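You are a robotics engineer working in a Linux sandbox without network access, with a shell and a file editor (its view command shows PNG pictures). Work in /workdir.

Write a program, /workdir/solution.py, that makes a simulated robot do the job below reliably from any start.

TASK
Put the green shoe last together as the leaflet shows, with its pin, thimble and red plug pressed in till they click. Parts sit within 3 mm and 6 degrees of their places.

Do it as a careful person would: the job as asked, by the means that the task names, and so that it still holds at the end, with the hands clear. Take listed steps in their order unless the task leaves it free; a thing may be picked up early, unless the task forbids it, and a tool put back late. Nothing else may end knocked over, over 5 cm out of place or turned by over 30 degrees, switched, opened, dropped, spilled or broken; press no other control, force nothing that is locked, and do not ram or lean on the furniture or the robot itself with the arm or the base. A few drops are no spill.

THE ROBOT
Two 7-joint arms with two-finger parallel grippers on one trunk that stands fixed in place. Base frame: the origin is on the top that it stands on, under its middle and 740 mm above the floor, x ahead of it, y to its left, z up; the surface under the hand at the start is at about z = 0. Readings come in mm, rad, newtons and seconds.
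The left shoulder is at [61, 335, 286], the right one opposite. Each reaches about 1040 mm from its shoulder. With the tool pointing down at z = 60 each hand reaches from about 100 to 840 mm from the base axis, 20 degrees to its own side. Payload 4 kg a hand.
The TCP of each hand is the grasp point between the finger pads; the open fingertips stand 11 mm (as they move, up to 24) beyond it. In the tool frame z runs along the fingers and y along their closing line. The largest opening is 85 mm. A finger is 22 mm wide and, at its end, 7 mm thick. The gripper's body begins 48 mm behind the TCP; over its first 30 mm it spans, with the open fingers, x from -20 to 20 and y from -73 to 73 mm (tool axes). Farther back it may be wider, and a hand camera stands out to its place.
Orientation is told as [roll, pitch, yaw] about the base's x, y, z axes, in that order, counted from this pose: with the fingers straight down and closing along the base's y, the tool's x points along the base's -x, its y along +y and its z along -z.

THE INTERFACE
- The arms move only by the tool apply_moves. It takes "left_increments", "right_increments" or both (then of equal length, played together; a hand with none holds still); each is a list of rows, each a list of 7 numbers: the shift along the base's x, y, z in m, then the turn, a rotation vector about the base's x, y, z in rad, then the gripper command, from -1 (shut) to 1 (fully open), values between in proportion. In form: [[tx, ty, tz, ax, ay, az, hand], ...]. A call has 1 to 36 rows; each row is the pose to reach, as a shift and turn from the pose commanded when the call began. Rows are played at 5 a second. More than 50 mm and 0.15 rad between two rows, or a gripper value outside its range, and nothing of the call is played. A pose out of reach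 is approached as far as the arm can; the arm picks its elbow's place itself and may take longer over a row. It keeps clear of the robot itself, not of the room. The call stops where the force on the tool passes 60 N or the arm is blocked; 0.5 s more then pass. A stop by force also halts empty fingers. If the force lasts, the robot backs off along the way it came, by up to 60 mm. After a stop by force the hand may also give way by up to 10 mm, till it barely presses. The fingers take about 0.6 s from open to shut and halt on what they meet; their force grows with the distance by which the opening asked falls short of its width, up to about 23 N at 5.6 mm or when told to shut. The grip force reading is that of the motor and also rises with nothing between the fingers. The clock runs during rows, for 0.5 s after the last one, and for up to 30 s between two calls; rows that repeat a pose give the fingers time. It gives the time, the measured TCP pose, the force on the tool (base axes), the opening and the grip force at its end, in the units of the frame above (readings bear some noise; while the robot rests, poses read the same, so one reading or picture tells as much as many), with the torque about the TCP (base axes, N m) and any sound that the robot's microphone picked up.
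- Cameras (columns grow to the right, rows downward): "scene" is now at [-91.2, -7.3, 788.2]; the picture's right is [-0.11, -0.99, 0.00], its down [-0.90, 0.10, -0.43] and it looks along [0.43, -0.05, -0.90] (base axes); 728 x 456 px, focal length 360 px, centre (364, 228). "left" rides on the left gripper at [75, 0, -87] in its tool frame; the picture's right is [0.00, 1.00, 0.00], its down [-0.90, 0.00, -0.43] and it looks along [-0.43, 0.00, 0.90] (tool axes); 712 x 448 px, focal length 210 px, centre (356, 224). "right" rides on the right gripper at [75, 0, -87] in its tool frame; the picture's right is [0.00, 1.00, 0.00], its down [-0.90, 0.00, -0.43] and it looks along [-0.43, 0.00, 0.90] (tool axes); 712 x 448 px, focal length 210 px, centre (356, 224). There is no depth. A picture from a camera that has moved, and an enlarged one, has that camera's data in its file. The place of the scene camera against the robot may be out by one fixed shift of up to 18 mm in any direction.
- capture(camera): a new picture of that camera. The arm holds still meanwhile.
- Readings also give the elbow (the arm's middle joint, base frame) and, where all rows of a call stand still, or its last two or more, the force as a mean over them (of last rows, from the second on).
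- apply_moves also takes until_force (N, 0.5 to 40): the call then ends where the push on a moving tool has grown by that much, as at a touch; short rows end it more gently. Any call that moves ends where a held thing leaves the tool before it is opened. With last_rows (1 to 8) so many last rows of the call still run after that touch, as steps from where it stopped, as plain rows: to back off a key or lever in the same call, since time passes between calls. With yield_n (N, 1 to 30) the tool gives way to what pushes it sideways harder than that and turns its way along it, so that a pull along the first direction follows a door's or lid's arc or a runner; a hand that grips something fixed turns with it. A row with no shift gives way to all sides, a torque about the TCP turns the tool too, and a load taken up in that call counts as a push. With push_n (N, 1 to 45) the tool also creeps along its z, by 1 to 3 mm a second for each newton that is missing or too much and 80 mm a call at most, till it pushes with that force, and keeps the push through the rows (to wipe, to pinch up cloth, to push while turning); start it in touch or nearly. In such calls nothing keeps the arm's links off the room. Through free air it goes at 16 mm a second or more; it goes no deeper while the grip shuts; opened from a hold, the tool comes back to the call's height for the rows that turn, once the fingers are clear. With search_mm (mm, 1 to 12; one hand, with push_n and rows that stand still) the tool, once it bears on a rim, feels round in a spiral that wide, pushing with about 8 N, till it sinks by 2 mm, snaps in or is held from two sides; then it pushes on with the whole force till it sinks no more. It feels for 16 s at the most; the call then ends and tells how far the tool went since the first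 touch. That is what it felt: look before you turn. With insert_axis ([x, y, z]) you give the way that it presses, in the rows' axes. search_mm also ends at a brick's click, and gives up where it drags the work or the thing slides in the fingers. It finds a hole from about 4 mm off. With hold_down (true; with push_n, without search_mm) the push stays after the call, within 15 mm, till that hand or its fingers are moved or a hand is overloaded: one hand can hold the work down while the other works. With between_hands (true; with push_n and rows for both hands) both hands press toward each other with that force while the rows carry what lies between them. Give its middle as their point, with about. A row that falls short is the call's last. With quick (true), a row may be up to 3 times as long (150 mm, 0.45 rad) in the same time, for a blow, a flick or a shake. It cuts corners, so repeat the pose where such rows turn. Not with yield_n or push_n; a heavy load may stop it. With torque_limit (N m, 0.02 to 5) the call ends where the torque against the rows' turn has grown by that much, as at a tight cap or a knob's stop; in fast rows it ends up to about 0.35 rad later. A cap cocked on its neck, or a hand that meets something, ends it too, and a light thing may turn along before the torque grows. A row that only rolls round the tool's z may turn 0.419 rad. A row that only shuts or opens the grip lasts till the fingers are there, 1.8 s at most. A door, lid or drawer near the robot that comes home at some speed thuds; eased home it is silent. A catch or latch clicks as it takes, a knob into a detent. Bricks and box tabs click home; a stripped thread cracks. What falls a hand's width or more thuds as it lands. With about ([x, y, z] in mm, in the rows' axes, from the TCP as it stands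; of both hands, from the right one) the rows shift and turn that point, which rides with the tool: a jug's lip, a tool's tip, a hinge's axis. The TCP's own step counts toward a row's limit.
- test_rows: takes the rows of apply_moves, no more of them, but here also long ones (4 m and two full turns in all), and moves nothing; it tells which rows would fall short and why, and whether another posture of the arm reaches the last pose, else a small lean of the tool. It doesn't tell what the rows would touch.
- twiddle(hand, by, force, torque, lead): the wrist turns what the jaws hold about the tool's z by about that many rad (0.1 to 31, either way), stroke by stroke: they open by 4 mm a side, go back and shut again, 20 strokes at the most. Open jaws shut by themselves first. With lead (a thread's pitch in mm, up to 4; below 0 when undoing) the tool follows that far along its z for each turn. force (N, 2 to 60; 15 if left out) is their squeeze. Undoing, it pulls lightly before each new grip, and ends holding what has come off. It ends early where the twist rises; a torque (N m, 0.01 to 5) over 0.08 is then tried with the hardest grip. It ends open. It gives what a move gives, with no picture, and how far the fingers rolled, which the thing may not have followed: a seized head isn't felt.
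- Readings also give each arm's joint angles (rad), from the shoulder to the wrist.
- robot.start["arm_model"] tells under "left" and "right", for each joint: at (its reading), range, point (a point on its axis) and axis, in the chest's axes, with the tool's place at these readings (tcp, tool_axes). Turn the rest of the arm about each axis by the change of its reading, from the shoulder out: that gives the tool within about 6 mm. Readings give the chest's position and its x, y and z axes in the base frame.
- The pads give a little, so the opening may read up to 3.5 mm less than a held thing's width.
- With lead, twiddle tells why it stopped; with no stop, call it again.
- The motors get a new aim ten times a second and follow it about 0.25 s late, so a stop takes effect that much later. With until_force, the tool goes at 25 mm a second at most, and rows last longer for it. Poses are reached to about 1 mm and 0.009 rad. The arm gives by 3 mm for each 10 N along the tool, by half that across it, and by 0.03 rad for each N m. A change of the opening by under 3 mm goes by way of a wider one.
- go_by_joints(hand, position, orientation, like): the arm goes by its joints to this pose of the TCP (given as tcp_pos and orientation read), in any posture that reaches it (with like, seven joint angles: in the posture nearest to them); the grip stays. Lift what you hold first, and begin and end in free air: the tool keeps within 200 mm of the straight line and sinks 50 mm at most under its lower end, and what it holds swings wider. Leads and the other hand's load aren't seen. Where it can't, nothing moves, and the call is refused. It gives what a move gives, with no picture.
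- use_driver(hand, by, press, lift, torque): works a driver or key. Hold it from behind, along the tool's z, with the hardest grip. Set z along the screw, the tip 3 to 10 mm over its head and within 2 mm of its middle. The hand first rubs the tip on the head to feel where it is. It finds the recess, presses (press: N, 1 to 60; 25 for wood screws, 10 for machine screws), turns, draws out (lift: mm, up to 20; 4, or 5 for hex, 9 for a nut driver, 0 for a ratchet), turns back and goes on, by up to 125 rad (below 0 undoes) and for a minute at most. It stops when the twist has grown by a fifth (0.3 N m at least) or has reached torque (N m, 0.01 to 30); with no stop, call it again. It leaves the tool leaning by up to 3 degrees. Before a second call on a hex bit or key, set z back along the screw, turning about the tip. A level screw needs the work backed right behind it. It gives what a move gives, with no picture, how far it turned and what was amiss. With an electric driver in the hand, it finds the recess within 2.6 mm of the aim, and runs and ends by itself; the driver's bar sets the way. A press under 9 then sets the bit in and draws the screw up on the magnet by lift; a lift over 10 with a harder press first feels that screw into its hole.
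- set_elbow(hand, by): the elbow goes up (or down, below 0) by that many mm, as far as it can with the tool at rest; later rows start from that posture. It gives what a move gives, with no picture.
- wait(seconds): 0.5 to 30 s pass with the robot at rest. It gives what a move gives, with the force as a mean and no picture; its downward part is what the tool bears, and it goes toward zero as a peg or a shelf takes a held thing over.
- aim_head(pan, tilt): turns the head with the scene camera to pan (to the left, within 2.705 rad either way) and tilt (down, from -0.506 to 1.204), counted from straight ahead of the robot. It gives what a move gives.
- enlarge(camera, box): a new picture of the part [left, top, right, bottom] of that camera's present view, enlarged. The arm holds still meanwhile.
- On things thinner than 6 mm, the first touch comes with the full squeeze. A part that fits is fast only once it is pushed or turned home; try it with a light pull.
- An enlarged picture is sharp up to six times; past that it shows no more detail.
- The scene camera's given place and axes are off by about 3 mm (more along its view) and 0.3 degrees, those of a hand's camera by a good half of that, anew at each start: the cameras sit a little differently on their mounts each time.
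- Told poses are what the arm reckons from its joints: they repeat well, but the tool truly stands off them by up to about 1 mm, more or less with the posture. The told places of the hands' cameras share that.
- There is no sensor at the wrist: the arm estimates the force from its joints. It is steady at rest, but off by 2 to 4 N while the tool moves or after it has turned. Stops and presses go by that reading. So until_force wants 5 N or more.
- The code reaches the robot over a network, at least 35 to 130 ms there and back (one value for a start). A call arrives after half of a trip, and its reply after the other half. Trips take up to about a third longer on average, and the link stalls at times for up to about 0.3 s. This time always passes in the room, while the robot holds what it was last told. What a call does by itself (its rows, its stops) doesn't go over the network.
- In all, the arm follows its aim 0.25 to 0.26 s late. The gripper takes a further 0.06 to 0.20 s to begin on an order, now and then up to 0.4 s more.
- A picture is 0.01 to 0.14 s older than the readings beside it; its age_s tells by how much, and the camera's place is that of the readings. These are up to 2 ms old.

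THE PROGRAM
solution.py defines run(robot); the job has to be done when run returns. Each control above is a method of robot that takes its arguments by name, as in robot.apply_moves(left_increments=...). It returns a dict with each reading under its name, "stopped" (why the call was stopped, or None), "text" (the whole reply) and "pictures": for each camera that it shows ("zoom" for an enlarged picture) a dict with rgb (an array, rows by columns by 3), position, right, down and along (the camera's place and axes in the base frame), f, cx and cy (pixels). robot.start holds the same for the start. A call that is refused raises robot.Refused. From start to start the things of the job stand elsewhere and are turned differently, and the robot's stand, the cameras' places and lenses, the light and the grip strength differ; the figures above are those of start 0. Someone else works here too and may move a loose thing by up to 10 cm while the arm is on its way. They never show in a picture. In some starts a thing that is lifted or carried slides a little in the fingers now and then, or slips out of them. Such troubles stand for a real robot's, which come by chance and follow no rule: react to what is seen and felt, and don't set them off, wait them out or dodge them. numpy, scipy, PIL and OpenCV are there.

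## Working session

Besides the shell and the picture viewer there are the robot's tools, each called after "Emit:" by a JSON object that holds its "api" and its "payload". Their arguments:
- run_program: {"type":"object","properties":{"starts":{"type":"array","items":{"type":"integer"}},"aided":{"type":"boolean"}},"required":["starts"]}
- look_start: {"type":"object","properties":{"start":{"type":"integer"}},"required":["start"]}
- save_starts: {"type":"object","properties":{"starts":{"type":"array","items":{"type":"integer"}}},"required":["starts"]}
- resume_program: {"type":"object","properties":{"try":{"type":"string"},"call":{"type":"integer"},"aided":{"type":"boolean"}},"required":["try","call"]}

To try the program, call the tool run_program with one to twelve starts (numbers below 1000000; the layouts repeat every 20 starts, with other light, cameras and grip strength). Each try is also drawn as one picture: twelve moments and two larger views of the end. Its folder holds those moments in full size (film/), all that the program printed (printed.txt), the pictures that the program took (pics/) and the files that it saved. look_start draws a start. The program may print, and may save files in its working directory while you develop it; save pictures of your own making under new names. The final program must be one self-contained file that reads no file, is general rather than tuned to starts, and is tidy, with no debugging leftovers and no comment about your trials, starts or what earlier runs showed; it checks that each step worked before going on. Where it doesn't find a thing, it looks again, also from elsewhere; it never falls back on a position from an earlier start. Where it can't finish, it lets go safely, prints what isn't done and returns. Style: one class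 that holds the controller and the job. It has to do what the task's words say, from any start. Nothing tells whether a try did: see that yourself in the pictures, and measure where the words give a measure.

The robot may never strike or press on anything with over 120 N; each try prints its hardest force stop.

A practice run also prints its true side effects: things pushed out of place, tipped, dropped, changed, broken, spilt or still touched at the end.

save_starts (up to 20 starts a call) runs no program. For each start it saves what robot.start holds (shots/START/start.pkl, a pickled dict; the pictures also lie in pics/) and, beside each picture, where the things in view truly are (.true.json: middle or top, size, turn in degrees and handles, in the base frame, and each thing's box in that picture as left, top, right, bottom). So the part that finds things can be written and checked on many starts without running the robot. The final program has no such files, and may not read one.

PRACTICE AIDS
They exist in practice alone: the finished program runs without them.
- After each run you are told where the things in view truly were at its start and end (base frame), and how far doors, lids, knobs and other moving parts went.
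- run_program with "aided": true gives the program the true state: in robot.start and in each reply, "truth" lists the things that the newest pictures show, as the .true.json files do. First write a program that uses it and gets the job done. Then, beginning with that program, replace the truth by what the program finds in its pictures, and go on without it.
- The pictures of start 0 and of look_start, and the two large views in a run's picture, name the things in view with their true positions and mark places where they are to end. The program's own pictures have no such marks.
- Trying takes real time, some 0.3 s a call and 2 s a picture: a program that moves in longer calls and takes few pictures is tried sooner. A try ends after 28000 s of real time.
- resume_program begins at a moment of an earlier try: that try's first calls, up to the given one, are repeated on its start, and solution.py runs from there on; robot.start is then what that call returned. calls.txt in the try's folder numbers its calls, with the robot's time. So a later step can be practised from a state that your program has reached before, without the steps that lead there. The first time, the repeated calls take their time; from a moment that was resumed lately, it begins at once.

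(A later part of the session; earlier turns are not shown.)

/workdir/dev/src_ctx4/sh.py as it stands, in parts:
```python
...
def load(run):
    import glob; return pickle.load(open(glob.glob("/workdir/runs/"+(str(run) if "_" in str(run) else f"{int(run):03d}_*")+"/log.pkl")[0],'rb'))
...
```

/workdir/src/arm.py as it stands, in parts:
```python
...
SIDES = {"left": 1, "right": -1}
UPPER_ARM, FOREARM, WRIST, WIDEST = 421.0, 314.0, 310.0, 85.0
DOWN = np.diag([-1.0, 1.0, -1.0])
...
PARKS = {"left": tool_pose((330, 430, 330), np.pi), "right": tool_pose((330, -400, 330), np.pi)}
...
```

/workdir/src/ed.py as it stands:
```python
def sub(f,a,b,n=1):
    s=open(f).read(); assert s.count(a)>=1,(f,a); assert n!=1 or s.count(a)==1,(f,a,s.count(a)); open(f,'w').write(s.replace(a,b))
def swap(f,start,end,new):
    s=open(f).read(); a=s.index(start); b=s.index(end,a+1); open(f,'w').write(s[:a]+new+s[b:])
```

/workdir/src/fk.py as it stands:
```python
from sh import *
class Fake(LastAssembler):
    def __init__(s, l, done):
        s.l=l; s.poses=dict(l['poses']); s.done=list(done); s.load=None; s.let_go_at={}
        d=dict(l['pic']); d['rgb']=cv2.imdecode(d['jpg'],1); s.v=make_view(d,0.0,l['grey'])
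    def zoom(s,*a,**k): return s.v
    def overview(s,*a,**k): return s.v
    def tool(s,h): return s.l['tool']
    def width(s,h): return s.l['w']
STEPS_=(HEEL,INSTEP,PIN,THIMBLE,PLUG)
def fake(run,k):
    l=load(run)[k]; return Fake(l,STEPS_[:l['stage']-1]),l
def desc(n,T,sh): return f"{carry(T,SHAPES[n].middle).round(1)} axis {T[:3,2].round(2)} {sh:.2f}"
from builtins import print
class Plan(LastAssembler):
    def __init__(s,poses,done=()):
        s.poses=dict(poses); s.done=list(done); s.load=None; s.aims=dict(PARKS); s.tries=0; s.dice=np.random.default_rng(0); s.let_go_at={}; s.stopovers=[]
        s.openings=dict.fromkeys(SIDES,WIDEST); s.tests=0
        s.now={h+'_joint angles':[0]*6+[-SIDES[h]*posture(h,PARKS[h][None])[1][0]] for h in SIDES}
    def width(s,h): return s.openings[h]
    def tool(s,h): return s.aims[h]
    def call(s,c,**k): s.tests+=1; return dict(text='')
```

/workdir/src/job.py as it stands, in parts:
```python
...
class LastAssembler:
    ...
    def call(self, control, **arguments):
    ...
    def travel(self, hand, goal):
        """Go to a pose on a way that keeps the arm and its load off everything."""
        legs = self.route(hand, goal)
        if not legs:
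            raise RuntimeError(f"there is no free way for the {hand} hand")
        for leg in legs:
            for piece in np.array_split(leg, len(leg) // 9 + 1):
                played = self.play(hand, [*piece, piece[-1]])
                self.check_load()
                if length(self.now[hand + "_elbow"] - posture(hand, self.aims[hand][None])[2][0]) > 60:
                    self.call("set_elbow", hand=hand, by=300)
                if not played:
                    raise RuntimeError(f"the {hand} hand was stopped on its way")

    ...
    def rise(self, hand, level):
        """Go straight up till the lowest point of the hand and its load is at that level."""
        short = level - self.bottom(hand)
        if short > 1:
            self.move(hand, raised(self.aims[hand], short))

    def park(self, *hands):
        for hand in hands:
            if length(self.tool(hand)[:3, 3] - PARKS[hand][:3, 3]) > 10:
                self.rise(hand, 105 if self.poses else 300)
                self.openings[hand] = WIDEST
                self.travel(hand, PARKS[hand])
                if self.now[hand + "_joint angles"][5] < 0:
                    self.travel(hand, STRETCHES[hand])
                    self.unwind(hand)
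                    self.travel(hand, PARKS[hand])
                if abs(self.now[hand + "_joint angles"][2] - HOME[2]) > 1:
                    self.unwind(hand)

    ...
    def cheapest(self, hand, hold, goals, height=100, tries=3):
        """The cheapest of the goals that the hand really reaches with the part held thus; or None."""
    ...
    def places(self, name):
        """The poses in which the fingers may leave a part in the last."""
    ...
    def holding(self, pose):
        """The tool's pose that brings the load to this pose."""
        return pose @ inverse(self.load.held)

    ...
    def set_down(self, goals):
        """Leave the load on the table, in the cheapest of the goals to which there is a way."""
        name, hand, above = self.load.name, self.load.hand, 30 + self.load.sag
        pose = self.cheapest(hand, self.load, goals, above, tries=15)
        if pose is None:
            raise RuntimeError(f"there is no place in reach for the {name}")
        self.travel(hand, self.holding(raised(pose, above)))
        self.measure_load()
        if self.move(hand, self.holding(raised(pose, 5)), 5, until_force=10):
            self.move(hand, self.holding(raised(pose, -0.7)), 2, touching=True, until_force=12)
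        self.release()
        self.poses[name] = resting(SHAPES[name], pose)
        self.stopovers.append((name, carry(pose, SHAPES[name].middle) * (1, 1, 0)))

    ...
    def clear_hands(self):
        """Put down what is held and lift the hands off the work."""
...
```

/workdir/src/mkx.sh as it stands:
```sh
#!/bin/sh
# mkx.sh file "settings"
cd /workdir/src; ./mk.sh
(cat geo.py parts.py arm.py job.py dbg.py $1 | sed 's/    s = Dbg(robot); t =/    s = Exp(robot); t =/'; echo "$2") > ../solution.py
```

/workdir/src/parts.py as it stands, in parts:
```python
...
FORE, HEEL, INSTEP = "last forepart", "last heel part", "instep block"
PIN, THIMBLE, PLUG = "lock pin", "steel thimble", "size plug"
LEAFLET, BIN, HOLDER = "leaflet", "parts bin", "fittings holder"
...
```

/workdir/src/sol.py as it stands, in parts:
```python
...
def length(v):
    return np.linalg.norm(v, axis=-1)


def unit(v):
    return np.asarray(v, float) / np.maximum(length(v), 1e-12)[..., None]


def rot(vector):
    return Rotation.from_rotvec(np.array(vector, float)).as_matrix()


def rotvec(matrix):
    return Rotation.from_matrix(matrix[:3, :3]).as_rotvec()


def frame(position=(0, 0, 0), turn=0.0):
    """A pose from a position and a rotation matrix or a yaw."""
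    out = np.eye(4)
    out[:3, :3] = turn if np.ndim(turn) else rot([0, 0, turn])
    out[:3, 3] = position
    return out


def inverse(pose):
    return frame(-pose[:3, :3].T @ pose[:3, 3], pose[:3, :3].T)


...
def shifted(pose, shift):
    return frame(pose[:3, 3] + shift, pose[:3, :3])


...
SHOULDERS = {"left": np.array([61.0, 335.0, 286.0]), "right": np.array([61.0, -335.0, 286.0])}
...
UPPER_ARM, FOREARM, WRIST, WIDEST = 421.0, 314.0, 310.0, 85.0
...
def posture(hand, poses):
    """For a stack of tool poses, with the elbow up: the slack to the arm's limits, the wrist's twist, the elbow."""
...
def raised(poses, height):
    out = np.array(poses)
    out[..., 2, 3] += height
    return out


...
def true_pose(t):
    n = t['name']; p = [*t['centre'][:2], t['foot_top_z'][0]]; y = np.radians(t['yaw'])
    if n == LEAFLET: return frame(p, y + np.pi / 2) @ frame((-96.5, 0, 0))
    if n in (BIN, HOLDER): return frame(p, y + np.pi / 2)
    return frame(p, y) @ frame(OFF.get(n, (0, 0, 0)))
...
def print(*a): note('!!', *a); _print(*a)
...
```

Emit:
{"api": "resume_program", "payload": {"try": "030_start154", "call": 146}}

```text
start 154: the program ran to its end; ended at 181 s after 0 calls; force stops 0; side effects: sl block is still touched; picture: runs/033_start154/film.png
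truly, at the start (base frame, mm): last forepart middle [163.0, -20.0, 23.0], turned 149.0 degrees; last heel part middle [184.0, 202.0, 39.0], turned -27.0 degrees; instep block middle [184.0, 404.0, 21.0], turned -72.0 degrees; lock pin middle [55.0, -60.0, 17.0], turned -133.0 degrees; steel thimble middle [292.0, -173.0, 16.0], turned 52.0 degrees; size plug middle [250.0, -126.0, 7.0], turned -79.0 degrees; leaflet middle [389.0, 143.0, 133.0], turned -83.0 degrees; fittings holder middle [176.0, -220.0, 8.0], turned -90.0 degrees; parts bin middle [401.0, -425.0, 63.0], turned -94.0 degrees
truly, at the end (base frame, mm): last forepart middle [169.0, 72.0, 23.0], turned 120.0 degrees; last heel part middle [224.0, -18.0, 39.0], turned 120.0 degrees; instep block middle [184.0, 404.0, 46.0], turned -72.0 degrees; lock pin middle [55.0, -60.0, 17.0], turned -133.0 degrees; steel thimble middle [292.0, -173.0, 16.0], turned 52.0 degrees; size plug middle [250.0, -126.0, 7.0], turned -79.0 degrees; parts bin middle [401.0, -425.0, 63.0], turned -94.0 degrees; leaflet middle [389.0, 143.0, 133.0], turned -83.0 degrees; fittings holder middle [176.0, -220.0, 8.0], turned -90.0 degrees
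{'tcp_pos': [174.0, 428.7, 50.6], 'orientation': [-0.001, 0.524, 1.883], 'joint angles': [1.34, -0.688, 2.594, 2.506, 0.108, 0.475, 2.433], 'elbow': [16.9, 591.2, 612.8]}
```

Emit:
{"api": "resume_program", "payload": {"try": "030_start154", "call": 149}}

```text
start 154: the program ran to its end; ended at 184 s after 0 calls; force stops 0; side effects: sl block is still touched; picture: runs/034_start154/film.png
truly, at the start (base frame, mm): last forepart middle [163.0, -20.0, 23.0], turned 149.0 degrees; last heel part middle [184.0, 202.0, 39.0], turned -27.0 degrees; instep block middle [184.0, 404.0, 21.0], turned -72.0 degrees; lock pin middle [55.0, -60.0, 17.0], turned -133.0 degrees; steel thimble middle [292.0, -173.0, 16.0], turned 52.0 degrees; size plug middle [250.0, -126.0, 7.0], turned -79.0 degrees; leaflet middle [389.0, 143.0, 133.0], turned -83.0 degrees; fittings holder middle [176.0, -220.0, 8.0], turned -90.0 degrees; parts bin middle [401.0, -425.0, 63.0], turned -94.0 degrees
truly, at the end (base frame, mm): last forepart middle [169.0, 72.0, 23.0], turned 120.0 degrees; last heel part middle [224.0, -18.0, 39.0], turned 120.0 degrees; instep block middle [185.0, 404.0, 140.0], turned -72.0 degrees; lock pin middle [55.0, -60.0, 17.0], turned -133.0 degrees; steel thimble middle [292.0, -173.0, 16.0], turned 52.0 degrees; size plug middle [250.0, -126.0, 7.0], turned -79.0 degrees; parts bin middle [401.0, -425.0, 63.0], turned -94.0 degrees; leaflet middle [389.0, 143.0, 133.0], turned -83.0 degrees; fittings holder middle [176.0, -220.0, 8.0], turned -90.0 degrees
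{'tcp_pos': [174.2, 428.6, 144.7], 'orientation': [0.0, 0.522, 1.883], 'joint angles': [1.318, -0.293, 2.623, 2.416, -0.173, 0.918, 2.688], 'elbow': [46.9, 449.2, 689.8]}
```

Emit:
{"api": "resume_program", "payload": {"try": "030_start154", "call": 151}}

```text
start 154: the program ran to its end; ended at 189 s after 0 calls; force stops 0; side effects: sl block is still touched; picture: runs/035_start154/film.png
truly, at the start (base frame, mm): last forepart middle [163.0, -20.0, 23.0], turned 149.0 degrees; last heel part middle [184.0, 202.0, 39.0], turned -27.0 degrees; instep block middle [184.0, 404.0, 21.0], turned -72.0 degrees; lock pin middle [55.0, -60.0, 17.0], turned -133.0 degrees; steel thimble middle [292.0, -173.0, 16.0], turned 52.0 degrees; size plug middle [250.0, -126.0, 7.0], turned -79.0 degrees; leaflet middle [389.0, 143.0, 133.0], turned -83.0 degrees; fittings holder middle [176.0, -220.0, 8.0], turned -90.0 degrees; parts bin middle [401.0, -425.0, 63.0], turned -94.0 degrees
truly, at the end (base frame, mm): last forepart middle [169.0, 72.0, 23.0], turned 120.0 degrees; last heel part middle [224.0, -18.0, 39.0], turned 120.0 degrees; instep block middle [300.0, 188.0, 208.0], turned -112.0 degrees; lock pin middle [55.0, -60.0, 17.0], turned -133.0 degrees; steel thimble middle [292.0, -173.0, 16.0], turned 52.0 degrees; size plug middle [250.0, -126.0, 7.0], turned -79.0 degrees; leaflet middle [389.0, 143.0, 133.0], turned -83.0 degrees; parts bin middle [401.0, -425.0, 63.0], turned -94.0 degrees; fittings holder middle [176.0, -220.0, 8.0], turned -90.0 degrees
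{'tcp_pos': [305.7, 211.6, 220.8], 'orientation': [-0.16, 0.198, 1.092], 'joint angles': [1.721, 0.428, 2.016, 2.279, -0.695, 1.192, 2.681], 'elbow': [46.9, 150.2, 665.8]}
```

Emit:
{"api": "resume_program", "payload": {"try": "030_start154", "call": 152}}

```text
start 154: the program ran to its end; ended at 190 s after 0 calls; force stops 0; side effects: sl block is still touched; picture: runs/036_start154/film.png
truly, at the start (base frame, mm): last forepart middle [163.0, -20.0, 23.0], turned 149.0 degrees; last heel part middle [184.0, 202.0, 39.0], turned -27.0 degrees; instep block middle [184.0, 404.0, 21.0], turned -72.0 degrees; lock pin middle [55.0, -60.0, 17.0], turned -133.0 degrees; steel thimble middle [292.0, -173.0, 16.0], turned 52.0 degrees; size plug middle [250.0, -126.0, 7.0], turned -79.0 degrees; leaflet middle [389.0, 143.0, 133.0], turned -83.0 degrees; fittings holder middle [176.0, -220.0, 8.0], turned -90.0 degrees; parts bin middle [401.0, -425.0, 63.0], turned -94.0 degrees
truly, at the end (base frame, mm): last forepart middle [169.0, 72.0, 23.0], turned 120.0 degrees; last heel part middle [224.0, -18.0, 39.0], turned 120.0 degrees; instep block middle [300.0, 188.0, 208.0], turned -112.0 degrees; lock pin middle [55.0, -60.0, 17.0], turned -133.0 degrees; steel thimble middle [292.0, -173.0, 16.0], turned 52.0 degrees; size plug middle [250.0, -126.0, 7.0], turned -79.0 degrees; leaflet middle [389.0, 143.0, 133.0], turned -83.0 degrees; parts bin middle [401.0, -425.0, 63.0], turned -94.0 degrees; fittings holder middle [176.0, -220.0, 8.0], turned -90.0 degrees
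{'tcp_pos': [306.1, 211.6, 220.6], 'orientation': [-0.16, 0.198, 1.092], 'joint angles': [2.204, 0.147, 2.224, 2.276, -0.454, 0.955, 2.318], 'elbow': [32.9, 267.2, 700.8]}
```

```bash
cd /workdir/src && python - <<'EOF'
from ed import *
sub('job.py','''    def park(self, *hands):
        for hand in hands:
            if length(self.tool(hand)[:3, 3] - PARKS[hand][:3, 3]) > 10:
                self.rise(hand, 105 if self.poses else 300)
                self.openings[hand] = WIDEST
''','''    def park(self, *hands):
        """Bring hands out of the way, with what they hold, and their arms into the usual posture."""
        for hand in hands:
            if length(self.tool(hand)[:3, 3] - PARKS[hand][:3, 3]) > 10:
                self.rise(hand, 105 if self.poses else 300)
                self.openings[hand] = 0 if self.load and self.load.hand == hand else WIDEST
''')
sub('job.py','''        if pose is None:
            raise RuntimeError(f"there is no place in reach for the {name}")
''','''        if pose is None:
            self.park(hand)
            raise RuntimeError(f"there is no place in reach for the {name}")
''')
EOF
cat > x6.py <<'EOF'


class Exp(Dbg):
    """resume 030_start154 at call 156: rebuild the state, then go on as usual"""
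    def __init__(s, robot):
        pics = {c: robot.capture(camera=c)["pictures"][c] for c in ("scene", "left", "right")}
        robot.start["pictures"] = pics
        super().__init__(robot)
    def prepare(s):
        T = {FORE: ((169, 72, 0), 120), PIN: ((55, -60, 0), -133), THIMBLE: ((292, -173, 0), 52), PLUG: ((250, -126, 0), -79),
             LEAFLET: ((389, 143, 0), -83), BIN: ((401, -425, 0), -94), HOLDER: ((176, -220, 0), -90), INSTEP: ((333, 43, 183), -172)}
        P = {n: true_pose(dict(name=n, centre=p, foot_top_z=[p[2]], yaw=y)) for n, (p, y) in T.items()}
        tool = s.tool("left")
        ref = frame((174.0, 428.7, 50.6), Rotation.from_euler("xyz", [-0.001, 0.524, 1.883]).as_matrix() @ DOWN)
        held = inverse(ref) @ true_pose(dict(name=INSTEP, centre=(184, 404), foot_top_z=[25], yaw=-72))
        del P[INSTEP]
        s.poses, s.done = P, [HEEL]
        s.openings["left"] = 0
        s.load = SimpleNamespace(name=INSTEP, hand="left", width=48.5, held=held, first=held, sag=0.0)
        for _ in range(4):
            try:
                s.clear_hands(); break
            except RuntimeError as e:
                print("Trying again:", e)
            print(s.now["left_joint angles"], s.now["left_tcp_pos"])
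        print("set down", s.now["time"], s.now["left_joint angles"])
        s.park(*SIDES); s.poses = {}
        super().prepare()
EOF
./mkx.sh x6.py "" && cd .. && python -c "import solution"
```

```text
(no output)
```

Emit:
{"api": "resume_program", "payload": {"try": "030_start154", "call": 156}}

```text
start 154: the program ran to its end; ended at 536 s after 285 calls; force stops 0; side effects: none; picture: runs/037_start154/film.png
truly, at the start (base frame, mm): last forepart middle [163.0, -20.0, 23.0], turned 149.0 degrees; last heel part middle [184.0, 202.0, 39.0], turned -27.0 degrees; instep block middle [184.0, 404.0, 21.0], turned -72.0 degrees; lock pin middle [55.0, -60.0, 17.0], turned -133.0 degrees; steel thimble middle [292.0, -173.0, 16.0], turned 52.0 degrees; size plug middle [250.0, -126.0, 7.0], turned -79.0 degrees; leaflet middle [389.0, 143.0, 133.0], turned -83.0 degrees; fittings holder middle [176.0, -220.0, 8.0], turned -90.0 degrees; parts bin middle [401.0, -425.0, 63.0], turned -94.0 degrees
truly, at the end (base frame, mm): last forepart middle [170.0, 71.0, 23.0], turned 120.0 degrees; last heel part middle [226.0, -19.0, 39.0], turned 121.0 degrees; instep block middle [195.0, 35.0, 57.0], turned 120.0 degrees; lock pin middle [189.0, 49.0, 41.0], turned -117.0 degrees; steel thimble middle [236.0, -41.0, 64.0], turned 106.0 degrees; size plug middle [220.0, -17.0, 74.0], turned -65.0 degrees; parts bin middle [401.0, -425.0, 63.0], turned -94.0 degrees; leaflet middle [389.0, 143.0, 133.0], turned -83.0 degrees; fittings holder middle [176.0, -220.0, 8.0], turned -90.0 degrees
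Trying again: there is no place in reach for the instep block
[1.901, 0.096, 2.405, 1.848, -0.063, 1.368, 0.522] [329.8, 429.8, 329.7]
set down 278.3 [1.278, 0.737, 0.087, 1.436, 0.513, 0.869, -1.559]
The shoe last is put together.
DONE 5 t 536.4 calls 281 cpu 78
```

```bash
cd /workdir && head -40 runs/037_start154/trace.txt | cut -c1-200; sed -n 175,205p runs/037_start154/calls.txt | tr '\n' ';'; cd src; python - <<'EOF'
from fk import *
J=pickle.load(open('/workdir/runs/037_start154/joints.pkl','rb'))
for n,c,d,b in J[:24]:
    T,q,e=d['left']; print(n,c,T[:3,3].round(),q.round(2),e.round())
EOF
```

```text
  [1/0] load l instep bl 0.82 moved [-0.1  0.4  1.7] [ 0.  -1.  -0.7] at [333.3  43.8 207. ]
   ?? 2 l (row 2: joint 1 at its end (1 is at the shoulder); short by 
   ?? 3 l (row 2: joint 1 at its end (1 is at the shoulder); short by 
   ?? 4 l (row 1: joint 1 at its end (1 is at the shoulder); short by 
   ?? 5 l (row 2: joint 1 at its end (1 is at the shoulder); short by 
   ?? 6 l (row 2: joint 1 at its end (1 is at the shoulder); short by 
   ?? 7 l (row 2: joint 1 at its end (1 is at the shoulder); short by 
   ?? 8 l (row 3: joint 1 at its end (1 is at the shoulder); short by 
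   ?? 9 l (row 3: joint 1 at its end (1 is at the shoulder); short by 
   ?? 10 l (row 2: joint 1 at its end (1 is at the shoulder); short by 
   ?? 11 l (row 1: joint 1 at its end (1 is at the shoulder); short by 
   ?? 12 l (row 3: joint 1 at its end (1 is at the shoulder); short by 
   ?? 13 l (row 3: joint 1 at its end (1 is at the shoulder); short by 
   ?? 14 l (row 2: joint 1 at its end (1 is at the shoulder); short by 
   ?? 15 l (row 1: joint 1 at its end (1 is at the shoulder); short by 
   ?? 16 l (row 1: joint 1 at its end (1 is at the shoulder); short by 
!! Trying again: there is no place in reach for the instep block
!! [1.901, 0.096, 2.405, 1.848, -0.063, 1.368, 0.522] [329.8, 429.8, 329.7]
  [21/1] load l instep bl 0.83 moved [-0.1 -0.  -2.3] [-0.2 -2.1 -0.3] at [350.5 430.1 311.7]
  [32/2] load l instep bl 0.88 moved [ 1.1 -0.3 -3. ] [ 0.3 -2.1 -0.6] at [ 411.2 -180.5   48.4]
[34] RELEASE instep block w 44.8 tilt 27.0 down [-0.    0.01 -1.  ] at [ 411. -181.   24.]
!! set down 278.3 [1.278, 0.737, 0.087, 1.436, 0.513, 0.869, -1.559]
  [47] calibrate left [np.float32(0.9944953), -0.36, -1.39, 1.27] F [1.6, 0.4, 0.5]
  [50] calibrate right [np.float32(0.9968788), 3.49, 1.77, -1.97] F [-2.0, -0.5, 0.1]
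  [56/4] measure s leaflet 0.83 moved [0.1 0.  0. ] [-0. -0. -0.] at [366.  136.6 132.5]
  [57/5] measure s parts bin 0.57 moved [-0.1  0.4  0. ] [0. 0. 0.] at [ 401.2 -433.8   62.5]
  [58/6] measure s parts bin 0.30 moved [-0.2  0.9  0. ] [-0.  -0.  -0.4] at [ 395.8 -476.4   62.5]
  [59/7] measure s last fore 0.94 moved [-0.1  0.   0. ] [-0.   0.   0.1] at [188.   28.3  39.1]
  [60/8] measure s instep bl 0.86 moved [ 0.1 -0.1  0. ] [ 0.  -0.  -0.2] at [ 407.6 -182.7   21. ]
  [61/9] measure s fittings  0.90 moved [-0.2  0.   0. ] [-0. -0. -0.] at [ 171.9 -225.     8. ]
  [62/10] measure s lock pin 0.77 moved [ 0.1 -0.   0. ] [-0. -0. -0.] at [ 51.3 -63.2  17. ]
  [63/11] measure s lock pin 0.25 moved [-1.3 -0.3  0. ] [-0.2  0.   1.3] at [ 42.9 -64.9   5.6] down [ 0.99 -0.   -0.16]
  [64/12] measure s lock pin 0.22 moved [ 0.6 -1.2  0. ] [-0.1  0.1  0.8] at [ 50.7 -56.8   5.6] down [ 0.99 -0.   -0.16]
  [65/13] measure s lock pin 0.30 moved [-0.3  0.   0. ] [-0.1  0.1  0.8] at [ 45.  -59.8   5.6] down [ 0.99 -0.   -0.16]
  [66/14] measure s steel thi 0.94 moved [-0.   0.1  0. ] [-0.  0. -0.] at [ 289.5 -178.3   16. ]
  [67/15] measure s size plug 0.85 moved [ 0.4 -0.2  0. ] [-0. -0. -0.] at [ 246.7 -131.3    6.5]
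  [71] pair left ['lock pin', np.float32(0.97600067), 6.58, 6.65] F [1.2, 0.6, 0.9]
  [71] pair left ['last forepart', np.float32(0.8699862), 5.02, 5.14] F [1.2, 0.6, 0.9]
  [71] pair left ['fittings holder', np.float32(0.8267841), 5.86, 7.71] F [1.2, 0.6, 0.9]
  [71] pair left ['size plug', np.float32(0.9984375), 4.62, 5.81] F [1.2, 0.6, 0.9]
175 224.3 s test_rows;176 227.0 s apply_moves;177 228.6 s set_elbow;178 231.2 s apply_moves;179 233.7 s apply_moves;180 233.9 s enlarge;181 249.3 s test_rows;182 252.8 s apply_moves;183 254.5 s set_elbow;184 256.7 s apply_moves;185 259.2 s set_elbow;186 261.5 s apply_moves;187 263.5 s apply_moves;188 264.7 s set_elbow;189 266.8 s apply_moves;190 268.2 s set_elbow;191 268.3 s enlarge;192 271.0 s apply_moves;193 272.5 s apply_moves;194 274.7 s apply_moves;195 276.4 s apply_moves;196 278.3 s apply_moves;197 279.5 s apply_moves;198 281.9 s apply_moves;199 284.2 s apply_moves;200 286.4 s apply_moves;201 287.5 s aim_head;202 287.6 s capture;203 287.8 s capture;204 287.9 s capture;205 289.8 s apply_moves;17 apply_moves [347. 179. 259.] [ 2.52 -0.51  1.6   1.9   0.5   1.34  0.86] [229. 436. 656.]
18 set_elbow [346. 179. 259.] [ 2.62 -0.27  1.96  1.9   0.26  1.22  1.2 ] [159. 370. 693.]
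19 apply_moves [337. 312. 297.] [ 2.19  0.09  2.26  1.95 -0.05  1.28  1.  ] [ 48. 285. 704.]
20 apply_moves [330. 430. 330.] [ 1.9   0.1   2.4   1.85 -0.06  1.37  0.52] [ 61. 283. 704.]
23 apply_moves [348. 226. 316.] [ 2.08  0.41  2.17  1.97 -0.37  1.26  0.19] [-10. 172. 670.]
24 set_elbow [348. 226. 316.] [ 2.49  0.22  2.35  1.97 -0.14  1.17 -0.1 ] [ -7. 258. 695.]
25 apply_moves [366.  23. 301.] [ 1.99  0.38  1.38  1.77 -0.19  1.03 -0.61] [  3. 178. 674.]
26 set_elbow [366.  23. 301.] [ 1.43  0.18  0.54  1.76  0.2   1.03 -1.01] [ 77. 252. 699.]
27 apply_moves [ 384. -180.  287.] [ 1.5   0.61  0.48  1.24  0.2   1.13 -1.21] [ 83.  86. 628.]
28 apply_moves [ 384. -180.  171.] [ 1.51  0.73  0.48  1.43  0.2   0.84 -1.31] [ 84.  48. 597.]
29 set_elbow [ 384. -180.  172.] [ 1.43  0.71  0.33  1.43  0.33  0.86 -1.4 ] [104.  57. 603.]
30 apply_moves [ 383. -181.   57.] [ 1.46  0.9   0.37  1.52  0.34  0.62 -1.53] [104.   3. 547.]
31 set_elbow [ 383. -181.   57.] [ 1.34  0.88  0.16  1.51  0.6   0.68 -1.72] [141.  16. 554.]
33 apply_moves [ 382. -180.   36.] [ 1.3   0.91  0.14  1.5   0.57  0.65 -1.7 ] [153.  11. 544.]
34 apply_moves [ 383. -181.   33.] [ 1.31  0.91  0.14  1.51  0.58  0.64 -1.71] [152.  10. 543.]
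35 apply_moves [ 383. -181.   33.] [ 1.31  0.91  0.14  1.51  0.57  0.64 -1.71] [152.  10. 543.]
36 apply_moves [ 382. -181.   79.] [ 1.3   0.83  0.12  1.49  0.55  0.74 -1.65] [150.  31. 568.]
37 apply_moves [ 382. -180.  144.] [ 1.28  0.74  0.09  1.44  0.51  0.87 -1.56] [147.  60. 597.]
38 apply_moves [ 382. -180.  169.] [ 1.27  0.7   0.08  1.41  0.5   0.92 -1.52] [145.  71. 606.]
39 apply_moves [363.  42. 228.] [ 0.94  0.23  0.01  1.92  0.32  0.84 -1.14] [120. 256. 696.]
40 apply_moves [346. 236. 279.] [ 0.59 -0.09  0.2   2.05  0.09  1.04 -0.43] [ 34. 354. 705.]
41 apply_moves [330. 431. 330.] [ 0.3  -0.08  0.62  1.85  0.04  1.36  0.3 ] [ 35. 345. 706.]
46 apply_moves [330. 430. 330.] [ 0.31 -0.08  0.62  1.85  0.05  1.36  0.3 ] [ 34. 345. 706.]
48 apply_moves [330. 430. 330.] [ 0.31 -0.08  0.62  1.85  0.05  1.36  0.3 ] [ 34. 345. 706.]
```

```bash
cd /workdir && cat > solution.py <<'EOF'
import numpy as np
HOME = [0.7, -0.1, 0.9, 1.85, 0.1, 1.36, 0.15]
def run(robot):
    s = robot.start
    print(s["left_joint angles"], s["left_tcp_pos"], s["left_orientation"])
    def go(like, dz=0, o=None):
        nonlocal s
        try:
            s = robot.go_by_joints(hand="left", position=list(np.add(s["left_tcp_pos"], (0,0,dz))), orientation=o or s["left_orientation"], like=list(like))
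            print("ok", s["left_joint angles"], s["left_tcp_pos"], s["time"], s["stopped"]); return True
        except robot.Refused as r:
            print("refused", r); return False
    if go(HOME): return
    q = np.array(s["left_joint angles"])
    for k in (0.5, 0.25):
        if go(q + k * (np.array(HOME) - q)): break
    go(HOME)
EOF
```

```text
(no output)
```

Emit:
{"api": "resume_program", "payload": {"try": "037_start154", "call": 179}}

```text
start 154: the program ran to its end; ended at 236 s after 4 calls; force stops 0; side effects: sl block is still touched; picture: runs/038_start154/film.png
truly, at the start (base frame, mm): last forepart middle [163.0, -20.0, 23.0], turned 149.0 degrees; last heel part middle [184.0, 202.0, 39.0], turned -27.0 degrees; instep block middle [184.0, 404.0, 21.0], turned -72.0 degrees; lock pin middle [55.0, -60.0, 17.0], turned -133.0 degrees; steel thimble middle [292.0, -173.0, 16.0], turned 52.0 degrees; size plug middle [250.0, -126.0, 7.0], turned -79.0 degrees; leaflet middle [389.0, 143.0, 133.0], turned -83.0 degrees; fittings holder middle [176.0, -220.0, 8.0], turned -90.0 degrees; parts bin middle [401.0, -425.0, 63.0], turned -94.0 degrees
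truly, at the end (base frame, mm): last forepart middle [169.0, 72.0, 23.0], turned 120.0 degrees; last heel part middle [224.0, -18.0, 39.0], turned 120.0 degrees; instep block middle [350.0, 432.0, 312.0], turned 0.0 degrees; lock pin middle [55.0, -60.0, 17.0], turned -133.0 degrees; steel thimble middle [292.0, -173.0, 16.0], turned 52.0 degrees; size plug middle [250.0, -126.0, 7.0], turned -79.0 degrees; parts bin middle [401.0, -425.0, 63.0], turned -94.0 degrees; leaflet middle [389.0, 143.0, 133.0], turned -83.0 degrees; fittings holder middle [176.0, -220.0, 8.0], turned -90.0 degrees
[1.913, 0.098, 2.421, 1.85, -0.065, 1.365, 0.525] [330.3, 429.9, 329.9] [-0.001, 0.0, 3.14]
refused it found no way there; nothing moved
refused it found no way there; nothing moved
ok [1.477, 0.195, 2.1, 1.854, -0.169, 1.391, 0.667] [330.2, 429.7, 330.2] 235.9 None
refused it found no way there; nothing moved
```

```bash
cd /workdir/src && python - <<'EOF'
from fk import *
import glob
for f in sorted(glob.glob('/workdir/runs/0[23]*/joints.pkl')):
    J=pickle.load(open(f,'rb'))
    if not J or len(J[0])<4: continue
    for h in SIDES:
        was=True
        for i,(n,c,d,b) in enumerate(J):
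            T,q,e=d[h]; at=length(T[:3,3]-PARKS[h][:3,3])<10
            if at and not was and (abs(q[2]-.9)>1 or q[5]<0):
                nx=J[i+1] if i+1<len(J) else None
                nx2=[j for j in J[i+1:i+3] if j[1]=='go_by_joints']
                print(f.split('/')[-2],h[0],n,q.round(1), ('-> '+str(nx2[0][2][h][1].round(1))) if nx2 else 'NOT UNWOUND')
            was=at
EOF
```

```text
023_start82 r 607 [ 1.4  0.3  2.1  1.9  2.8 -1.4 -2.4] NOT UNWOUND
023_start82 r 629 [ 1.4  0.3  2.1  1.9  2.8 -1.4 -2.4] NOT UNWOUND
023_start82 r 872 [ 1.4  0.3  2.1  1.9  2.8 -1.4 -2.4] NOT UNWOUND
023_start89 r 227 [-0.6 -0.1 -0.4  1.8 -0.   1.4  0.3] NOT UNWOUND
023_start89 r 266 [-2.1  0.1 -1.9  1.8  0.1  1.4  0.1] NOT UNWOUND
023_start89 r 319 [-2.   0.1 -1.9  1.8  0.1  1.4  0.1] NOT UNWOUND
023_start89 r 355 [-2.   0.2 -1.9  1.8  0.2  1.4  0.1] NOT UNWOUND
023_start89 r 395 [-1.8  0.3 -1.8  1.8  0.3  1.4 -0.1] NOT UNWOUND
023_start89 r 429 [-1.8  0.3 -1.8  1.8  0.3  1.4 -0.1] NOT UNWOUND
023_start89 r 537 [-2.4  0.1 -2.2  1.8  0.1  1.4  0.2] NOT UNWOUND
023_start89 r 575 [-2.5  0.1 -2.2  1.8  0.1  1.4  0.2] NOT UNWOUND
023_start89 r 609 [-2.4  0.1 -2.1  1.8  0.1  1.4  0.2] NOT UNWOUND
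023_start94 l 4 [-1.4 -0.1 -1.   1.8 -0.   1.4  0.4] NOT UNWOUND
023_start94 l 65 [-1.9  0.2 -1.7  1.8  0.2  1.4  0.2] NOT UNWOUND
023_start94 l 97 [-1.9  0.2 -1.7  1.8  0.2  1.4  0.1] NOT UNWOUND
023_start94 l 195 [-2.4  0.  -2.   1.8  0.   1.4  0.4] NOT UNWOUND
023_start94 l 313 [-2.3  0.1 -1.9  1.8  0.1  1.4  0.3] NOT UNWOUND
023_start94 l 383 [-2.2  0.1 -1.8  1.8  0.1  1.4  0.3] NOT UNWOUND
023_start94 l 471 [-2.2  0.1 -1.9  1.8  0.1  1.4  0.3] NOT UNWOUND
023_start94 l 491 [-2.2  0.1 -1.9  1.8  0.1  1.4  0.3] NOT UNWOUND
023_start94 l 503 [-2.2  0.1 -1.9  1.8  0.1  1.4  0.3] NOT UNWOUND
023_start94 l 516 [-2.5  0.  -2.1  1.8  0.   1.4  0.4] NOT UNWOUND
023_start94 l 548 [-2.5  0.  -2.1  1.8  0.   1.4  0.4] NOT UNWOUND
023_start94 l 560 [-2.3  0.1 -1.9  1.8  0.   1.4  0.3] NOT UNWOUND
023_start94 l 573 [-2.5  0.  -2.1  1.8  0.   1.4  0.4] NOT UNWOUND
023_start94 l 605 [-2.5  0.  -2.1  1.8  0.   1.4  0.4] NOT UNWOUND
023_start94 l 617 [-2.3  0.  -1.9  1.8  0.   1.4  0.4] NOT UNWOUND
023_start94 l 630 [-2.6  0.  -2.2  1.8  0.   1.4  0.4] NOT UNWOUND
023_start94 l 662 [-2.5  0.  -2.1  1.8  0.   1.4  0.4] NOT UNWOUND
023_start94 l 674 [-2.2  0.1 -1.9  1.8  0.1  1.4  0.3] NOT UNWOUND
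023_start94 l 687 [-2.5  0.  -2.1  1.8  0.   1.4  0.4] NOT UNWOUND
023_start95 r 6 [-0.7 -0.1 -0.4  1.8 -0.   1.4  0.3] NOT UNWOUND
023_start97 l 4 [-0.5 -0.  -0.1  1.8 -0.   1.4  0.4] NOT UNWOUND
023_start97 r 7 [-0.8 -0.1 -0.5  1.8 -0.   1.4  0.3] NOT UNWOUND
027_start101 l 5 [-0.7 -0.  -0.3  1.8 -0.   1.4  0.4] -> [ 0.6 -0.1  0.9  1.9  0.1  1.4  0.2]
027_start101 r 11 [-0.7 -0.1 -0.5  1.8 -0.   1.4  0.3] -> [ 0.6 -0.1  0.8  1.9  0.1  1.4  0.1]
027_start102 r 11 [ 2.2  0.1  2.6  1.9 -0.1  1.4  0.4] -> [ 0.7 -0.1  0.8  1.9  0.1  1.4  0.1]
027_start104 r 10 [-0.8 -0.1 -0.5  1.8 -0.   1.4  0.3] -> [ 0.6 -0.1  0.8  1.9  0.1  1.4  0.1]
027_start108 l 7 [-0.8 -0.  -0.5  1.8 -0.   1.4  0.4] -> [ 0.6 -0.1  0.9  1.9  0.1  1.4  0.3]
027_start108 r 13 [-0.5 -0.1 -0.2  1.8 -0.   1.4  0.3] -> [ 0.6 -0.1  0.8  1.9  0.1  1.4  0.1]
027_start109 r 11 [-0.7 -0.1 -0.4  1.8 -0.   1.4  0.3] -> [ 0.6 -0.1  0.8  1.9  0.1  1.4  0.1]
028_start110 r 10 [-0.5 -0.1 -0.2  1.8 -0.   1.4  0.3] -> [ 0.6 -0.1  0.8  1.9  0.1  1.4  0.1]
028_start111 r 11 [-0.8 -0.1 -0.5  1.8 -0.   1.4  0.3] -> [ 0.6 -0.1  0.8  1.9  0.1  1.4  0.1]
028_start112 l 7 [-0.5 -0.  -0.1  1.8 -0.   1.4  0.4] -> [ 0.6 -0.1  0.9  1.8  0.1  1.4  0.3]
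028_start112 r 14 [-0.6 -0.1 -0.3  1.8 -0.   1.4  0.3] -> [ 0.6 -0.1  0.8  1.9  0.1  1.4  0.1]
028_start114 l 6 [-0.5 -0.  -0.1  1.8 -0.   1.4  0.4] -> [ 0.6 -0.1  0.9  1.8  0.1  1.4  0.3]
028_start115 r 11 [-0.7 -0.1 -0.4  1.8 -0.   1.4  0.3] -> [ 0.7 -0.1  0.8  1.9  0.1  1.4  0.1]
028_start117 r 10 [-0.8 -0.1 -0.5  1.8 -0.   1.4  0.3] -> [ 0.7 -0.1  0.8  1.9  0.1  1.4  0.1]
028_start118 r 12 [-0.8 -0.1 -0.5  1.8 -0.   1.4  0.3] -> [ 0.6 -0.1  0.8  1.9  0.1  1.4  0.1]
028_start119 r 10 [-0.5 -0.1 -0.3  1.8 -0.   1.4  0.3] -> [ 0.7 -0.1  0.8  1.9  0.1  1.4  0.1]
028_start128 l 5 [-0.5 -0.  -0.1  1.8 -0.   1.4  0.4] -> [ 0.6 -0.1  0.9  1.9  0.1  1.4  0.3]
028_start128 r 10 [-1.  -0.1 -0.7  1.8 -0.   1.4  0.3] -> [ 0.6 -0.1  0.8  1.9  0.1  1.4  0.1]
037_start154 l 20 [ 1.9  0.1  2.4  1.8 -0.1  1.4  0.5] NOT UNWOUND
```

```bash
cd /workdir/src && cat > t16.py <<'EOF'
from sol import *
from builtins import print
import pickle,glob
s=pickle.load(open(sorted(glob.glob('/workdir/shots/*/start.pkl'))[0],'rb'))
def fk(h,q):
    m=s['arm_model'][h]; M=np.eye(4)
    for a,p,x,v in zip(m['at'],m['point'],m['axis'],q):
        R=rot(unit(np.array(x))*(v-a)); M=M@frame(np.array(p)-R@p,R)
    return shifted(M@frame(m['tcp'],Rotation.from_matrix(np.array(m['tool_axes']).T).as_matrix()),(0,0,285.7))
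def line(h,a,b):
    T=[fk(h,np.array(a)+k*(np.array(b)-a)) for k in np.linspace(0,1,21)]
    return 'dev %.0f sink %.0f tilt %.3f'%(max(length((t-T[0])[:3,3]) for t in T), T[0][2,3]-min(t[2,3] for t in T), max(length(rotvec(t@inverse(T[0]))) for t in T))
if __name__=='__main__':
    a=[1.913, 0.098, 2.421, 1.85, -0.065, 1.365, 0.525]; b=[1.477, 0.195, 2.1, 1.854, -0.169, 1.391, 0.667]
    H=[0.6,-0.09,0.9,1.85,0.07,1.36,0.27]
    print(fk('left',a)[:3,3],fk('left',H)[:3,3])
    print(line('left',a,H),'|',line('left',a,b),'|',line('left',b,H))
    print(line('right',[2.2,0.1,2.6,1.9,-0.1,1.4,0.4],[0.7,-0.1,0.8,1.9,0.1,1.4,0.1]))
EOF
python t16.py; python - <<'EOF'
from fk import *
import glob
# every set_elbow: q3 before/after, and whether the up-elbow lies behind the shoulder
rows=[]
for f in sorted(glob.glob('/workdir/runs/0[23]*/joints.pkl')):
    J=pickle.load(open(f,'rb'))
    if not J or len(J[0])<4: continue
    for i,(n,c,d,b) in enumerate(J):
        if c=='set_elbow' and i:
            for h in SIDES:
                T,q,e=d[h]; T0,q0,e0=J[i-1][2][h]
                if abs(q-q0).max()>0.03:
                    up=posture(h,T[None])[2][0]-SHOULDERS[h]; w=T[:3,3]-WRIST*T[:3,2]-SHOULDERS[h]
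                    rows.append((f.split('/')[-2],h[0],n,q0[:3].round(1),q[:3].round(1),round(float(up[:2]@unit(w[:2]))),e0.round()))
print(len(rows))
for r in rows:
    if abs(r[3][2])>1.45 and not r[0].startswith(('023_start94','023_start89','023_start82')): print(*r)
EOF
```

```text
[330.12388109 430.25459029 330.17186629] [330.32635465 432.26748099 326.79235078]
dev 19 sink 19 tilt 0.072 | dev 3 sink 0 tilt 0.007 | dev 22 sink 22 tilt 0.088
dev 21 sink 20 tilt 0.116
356
028_start118 r 9 [-1.1  0.5 -1.6] [-0.7  0.2 -0.7] 40 [ 137. -510.  659.]
037_start154 l 18 [ 2.5 -0.5  1.6] [ 2.6 -0.3  2. ] 62 [229. 436. 656.]
037_start154 l 24 [2.1 0.4 2.2] [2.5 0.2 2.3] -43 [-10. 172. 670.]
```

```bash
cd /workdir/src && python - <<'EOF'
from ed import *
sub('job.py','''        """Go to a pose on a way that keeps the arm and its load off everything."""
''','''        """Go to a pose on a way that keeps the arm and its load off everything.

        The elbow is kept up, unless the shoulder has turned over: raising it would then wind the arm up.
        """
''')
sub('job.py','''                if length(self.now[hand + "_elbow"] - posture(hand, self.aims[hand][None])[2][0]) > 60:
                    self.call("set_elbow", hand=hand, by=300)
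''','''                astray = length(self.now[hand + "_elbow"] - posture(hand, self.aims[hand][None])[2][0])
                if astray > 60 and abs(self.now[hand + "_joint angles"][2]) < np.pi / 2:
                    self.call("set_elbow", hand=hand, by=300)
''')
s=open('x6.py').read()
s=s.replace('''        for _ in range(4):
''','''        if DIRECT:
            goal = s.cheapest("left", s.load, s.places(INSTEP), tries=6); print("goal", goal is not None)
            try:
                s.travel("left", s.holding(raised(goal, 62)))
                print("over the last", s.now["left_joint angles"], s.now["left_elbow"])
            except RuntimeError as e: print("Trying again:", e)
        for _ in range(4):
''').replace('''        s.park(*SIDES); s.poses = {}
        super().prepare()
''','''        s.park(*SIDES); print("parked", s.now["left_joint angles"]); s.tries = 99
''')
open('x6.py','w').write(s)
EOF
./mkx.sh x6.py "DIRECT = True"
```

```text
(no output)
```

Emit:
{"api": "resume_program", "payload": {"try": "030_start154", "call": 146}}

```text
start 154: the program ran to its end; ended at 253 s after 35 calls; force stops 0; side effects: none; picture: runs/039_start154/film.png
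truly, at the start (base frame, mm): last forepart middle [163.0, -20.0, 23.0], turned 149.0 degrees; last heel part middle [184.0, 202.0, 39.0], turned -27.0 degrees; instep block middle [184.0, 404.0, 21.0], turned -72.0 degrees; lock pin middle [55.0, -60.0, 17.0], turned -133.0 degrees; steel thimble middle [292.0, -173.0, 16.0], turned 52.0 degrees; size plug middle [250.0, -126.0, 7.0], turned -79.0 degrees; leaflet middle [389.0, 143.0, 133.0], turned -83.0 degrees; fittings holder middle [176.0, -220.0, 8.0], turned -90.0 degrees; parts bin middle [401.0, -425.0, 63.0], turned -94.0 degrees
truly, at the end (base frame, mm): last forepart middle [169.0, 72.0, 23.0], turned 120.0 degrees; last heel part middle [224.0, -18.0, 39.0], turned 120.0 degrees; instep block middle [412.0, -185.0, 21.0], turned -87.0 degrees; lock pin middle [55.0, -60.0, 17.0], turned -133.0 degrees; steel thimble middle [292.0, -173.0, 16.0], turned 52.0 degrees; size plug middle [250.0, -126.0, 7.0], turned -79.0 degrees; parts bin middle [401.0, -425.0, 63.0], turned -94.0 degrees; leaflet middle [389.0, 143.0, 133.0], turned -83.0 degrees; fittings holder middle [176.0, -220.0, 8.0], turned -90.0 degrees
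goal True
over the last [0.92, 0.735, -0.304, 1.604, 0.129, 1.351, 2.93] [234.9, 110.3, 598.8]
set down 242.2 [1.14, 0.857, 0.407, 1.117, -0.312, 1.237, 0.801]
parked [0.398, -0.087, 0.707, 1.85, 0.051, 1.358, 0.295]
Not in place: instep block, lock pin, steel thimble, size plug.
DONE 1 t 252.9 calls 32 cpu 20
```

```bash
cd /workdir/src && ./mkx.sh x6.py "DIRECT = False"
```

```text
(no output)
```

Emit:
{"api": "resume_program", "payload": {"try": "030_start154", "call": 156}}

```text
start 154: the program ran to its end; ended at 282 s after 41 calls; force stops 0; side effects: none; picture: runs/040_start154/film.png
truly, at the start (base frame, mm): last forepart middle [163.0, -20.0, 23.0], turned 149.0 degrees; last heel part middle [184.0, 202.0, 39.0], turned -27.0 degrees; instep block middle [184.0, 404.0, 21.0], turned -72.0 degrees; lock pin middle [55.0, -60.0, 17.0], turned -133.0 degrees; steel thimble middle [292.0, -173.0, 16.0], turned 52.0 degrees; size plug middle [250.0, -126.0, 7.0], turned -79.0 degrees; leaflet middle [389.0, 143.0, 133.0], turned -83.0 degrees; fittings holder middle [176.0, -220.0, 8.0], turned -90.0 degrees; parts bin middle [401.0, -425.0, 63.0], turned -94.0 degrees
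truly, at the end (base frame, mm): last forepart middle [169.0, 72.0, 23.0], turned 120.0 degrees; last heel part middle [224.0, -18.0, 39.0], turned 120.0 degrees; instep block middle [410.0, -176.0, 21.0], turned 0.0 degrees; lock pin middle [55.0, -60.0, 17.0], turned -133.0 degrees; steel thimble middle [292.0, -173.0, 16.0], turned 52.0 degrees; size plug middle [250.0, -126.0, 7.0], turned -79.0 degrees; parts bin middle [401.0, -425.0, 63.0], turned -94.0 degrees; leaflet middle [389.0, 143.0, 133.0], turned -83.0 degrees; fittings holder middle [176.0, -220.0, 8.0], turned -90.0 degrees
Trying again: there is no place in reach for the instep block
[0.311, -0.079, 0.621, 1.845, 0.049, 1.36, 0.3] [330.0, 430.2, 330.5]
set down 273.7 [1.162, 0.74, -0.106, 1.435, 0.66, 0.918, -1.658]
parked [0.094, -0.063, 0.426, 1.841, 0.026, 1.358, 0.326]
Not in place: instep block, lock pin, steel thimble, size plug.
DONE 1 t 282.0 calls 38 cpu 44
```

```bash
cd /workdir/src && python - <<'EOF'
from fk import *
import glob
for f in sorted(glob.glob('/workdir/runs/*_start154/joints.pkl'))[-2:]:
    print(f)
    for n,c,d,b in pickle.load(open(f,'rb'))[:22]:
        T,q,e=d['left']; print(n,c[:5],T[:3,3].round(),q.round(1),e.round())
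EOF
```

```text
/workdir/runs/039_start154/joints.pkl
2 apply [174. 428. 145.] [ 1.1 -0.3  2.4  2.4 -0.1  0.9  2.6] [ 17. 460. 684.]
3 apply [174. 428. 221.] [ 0.9 -0.1  2.3  2.3 -0.2  1.3  2.7] [ 58. 359. 706.]
4 apply [304. 212. 221.] [ 1.7  0.5  2.   2.3 -0.7  1.2  2.7] [ 51. 136. 659.]
5 apply [357.  65. 220.] [ 1.5  0.6  1.3  1.8 -0.6  1.3  2.8] [ 77.  81. 625.]
6 set_e [357.  64. 220.] [ 1.   0.4  0.5  1.8 -0.2  1.1  2.3] [139. 206. 680.]
7 apply [311.  13. 221.] [ 1.1  0.5  0.3  1.5 -0.1  1.4  2.7] [165. 149. 651.]
8 apply [208.  13. 221.] [ 1.   0.6 -0.2  1.5  0.   1.6  3. ] [187. 139. 638.]
9 apply [208.  13. 123.] [ 0.8  0.8 -0.4  1.6  0.2  1.4  2.9] [255. 119. 594.]
10 set_e [208.  13. 123.] [ 0.9  0.7 -0.3  1.6  0.1  1.4  2.9] [235. 110. 599.]
15 apply [208.  13. 165.] [ 0.9  0.7 -0.4  1.6  0.1  1.5  2.9] [235. 132. 614.]
16 set_e [208.  13. 165.] [ 1.   0.7 -0.2  1.6  0.1  1.4  3. ] [206. 120. 620.]
17 apply [260. -32. 165.] [ 1.   0.7 -0.1  1.4  0.   1.4  2.4] [204. 110. 614.]
18 apply [313. -76. 165.] [ 1.1  0.7  0.1  1.3 -0.1  1.4  1.9] [196.  89. 603.]
19 apply [ 366. -121.  165.] [ 1.1  0.8  0.3  1.2 -0.2  1.3  1.3] [191.  66. 586.]
20 apply [ 410. -159.  165.] [ 1.1  0.8  0.4  1.1 -0.3  1.3  0.8] [196.  46. 565.]
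21 apply [ 411. -159.   85.] [ 1.1  0.9  0.4  1.2 -0.3  1.1  0.8] [208.  27. 538.]
23 apply [ 409. -160.   60.] [ 1.1  1.   0.4  1.2 -0.4  1.1  0.8] [208.  17. 526.]
24 apply [ 409. -161.   55.] [ 1.1  1.   0.4  1.2 -0.4  1.1  0.8] [209.  17. 524.]
25 apply [ 409. -160.   54.] [ 1.1  1.   0.4  1.2 -0.4  1.1  0.8] [209.  16. 524.]
26 apply [ 409. -160.  106.] [ 1.1  0.9  0.4  1.2 -0.3  1.2  0.8] [202.  32. 547.]
27 apply [ 409. -160.  142.] [ 1.1  0.9  0.4  1.1 -0.3  1.2  0.8] [199.  42. 559.]
28 apply [ 409. -160.  262.] [ 1.1  0.8  0.4  0.9 -0.3  1.5  0.8] [194.  65. 584.]
/workdir/runs/040_start154/joints.pkl
17 apply [347. 179. 259.] [ 2.5 -0.5  1.6  1.9  0.5  1.3  0.9] [229. 437. 656.]
18 apply [338. 312. 297.] [ 1.6 -0.3  1.3  2.   0.3  1.3  0.4] [ 78. 448. 689.]
19 set_e [338. 312. 297.] [ 1.3 -0.1  1.1  1.9  0.1  1.3  0.7] [ 55. 374. 704.]
20 apply [330. 430. 330.] [ 0.9 -0.2  1.1  1.9  0.2  1.4  0.1] [ 23. 392. 701.]
21 set_e [330. 430. 330.] [ 0.3 -0.1  0.6  1.8  0.   1.4  0.3] [ 34. 345. 706.]
24 apply [348. 226. 316.] [ 0.5 -0.1  0.1  2.   0.1  1.2 -0.5] [ 24. 358. 704.]
25 apply [365.  23. 301.] [ 0.8  0.2 -0.2  1.7  0.4  1.1 -1.2] [114. 279. 700.]
26 apply [ 383. -181.  286.] [ 1.2  0.6 -0.1  1.2  0.6  1.2 -1.5] [160. 114. 633.]
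27 apply [ 383. -180.  171.] [ 1.2  0.7 -0.1  1.4  0.7  1.  -1.6] [167.  78. 606.]
28 apply [ 383. -180.   56.] [ 1.2  0.9 -0.   1.5  0.8  0.8 -1.8] [174.  27. 555.]
30 apply [ 383. -181.   36.] [ 1.2  0.9 -0.   1.5  0.8  0.7 -1.8] [184.  22. 545.]
31 apply [ 383. -181.   33.] [ 1.2  0.9 -0.   1.5  0.8  0.7 -1.8] [183.  21. 543.]
32 apply [ 383. -181.   33.] [ 1.2  0.9 -0.   1.5  0.8  0.7 -1.8] [183.  21. 543.]
33 apply [ 382. -180.   79.] [ 1.2  0.8 -0.1  1.5  0.7  0.8 -1.8] [183.  44. 569.]
34 apply [ 382. -180.  144.] [ 1.2  0.7 -0.1  1.4  0.7  0.9 -1.7] [177.  72. 597.]
35 apply [ 383. -180.  169.] [ 1.2  0.7 -0.1  1.4  0.6  1.  -1.6] [175.  82. 606.]
36 apply [363.  42. 228.] [ 0.8  0.2 -0.2  1.9  0.4  0.9 -1.2] [133. 267. 695.]
37 apply [346. 236. 279.] [ 0.4 -0.1  0.   2.   0.1  1.  -0.4] [ 31. 347. 705.]
38 apply [330. 430. 330.] [ 0.1 -0.1  0.4  1.8  0.   1.4  0.3] [ 37. 338. 706.]
```

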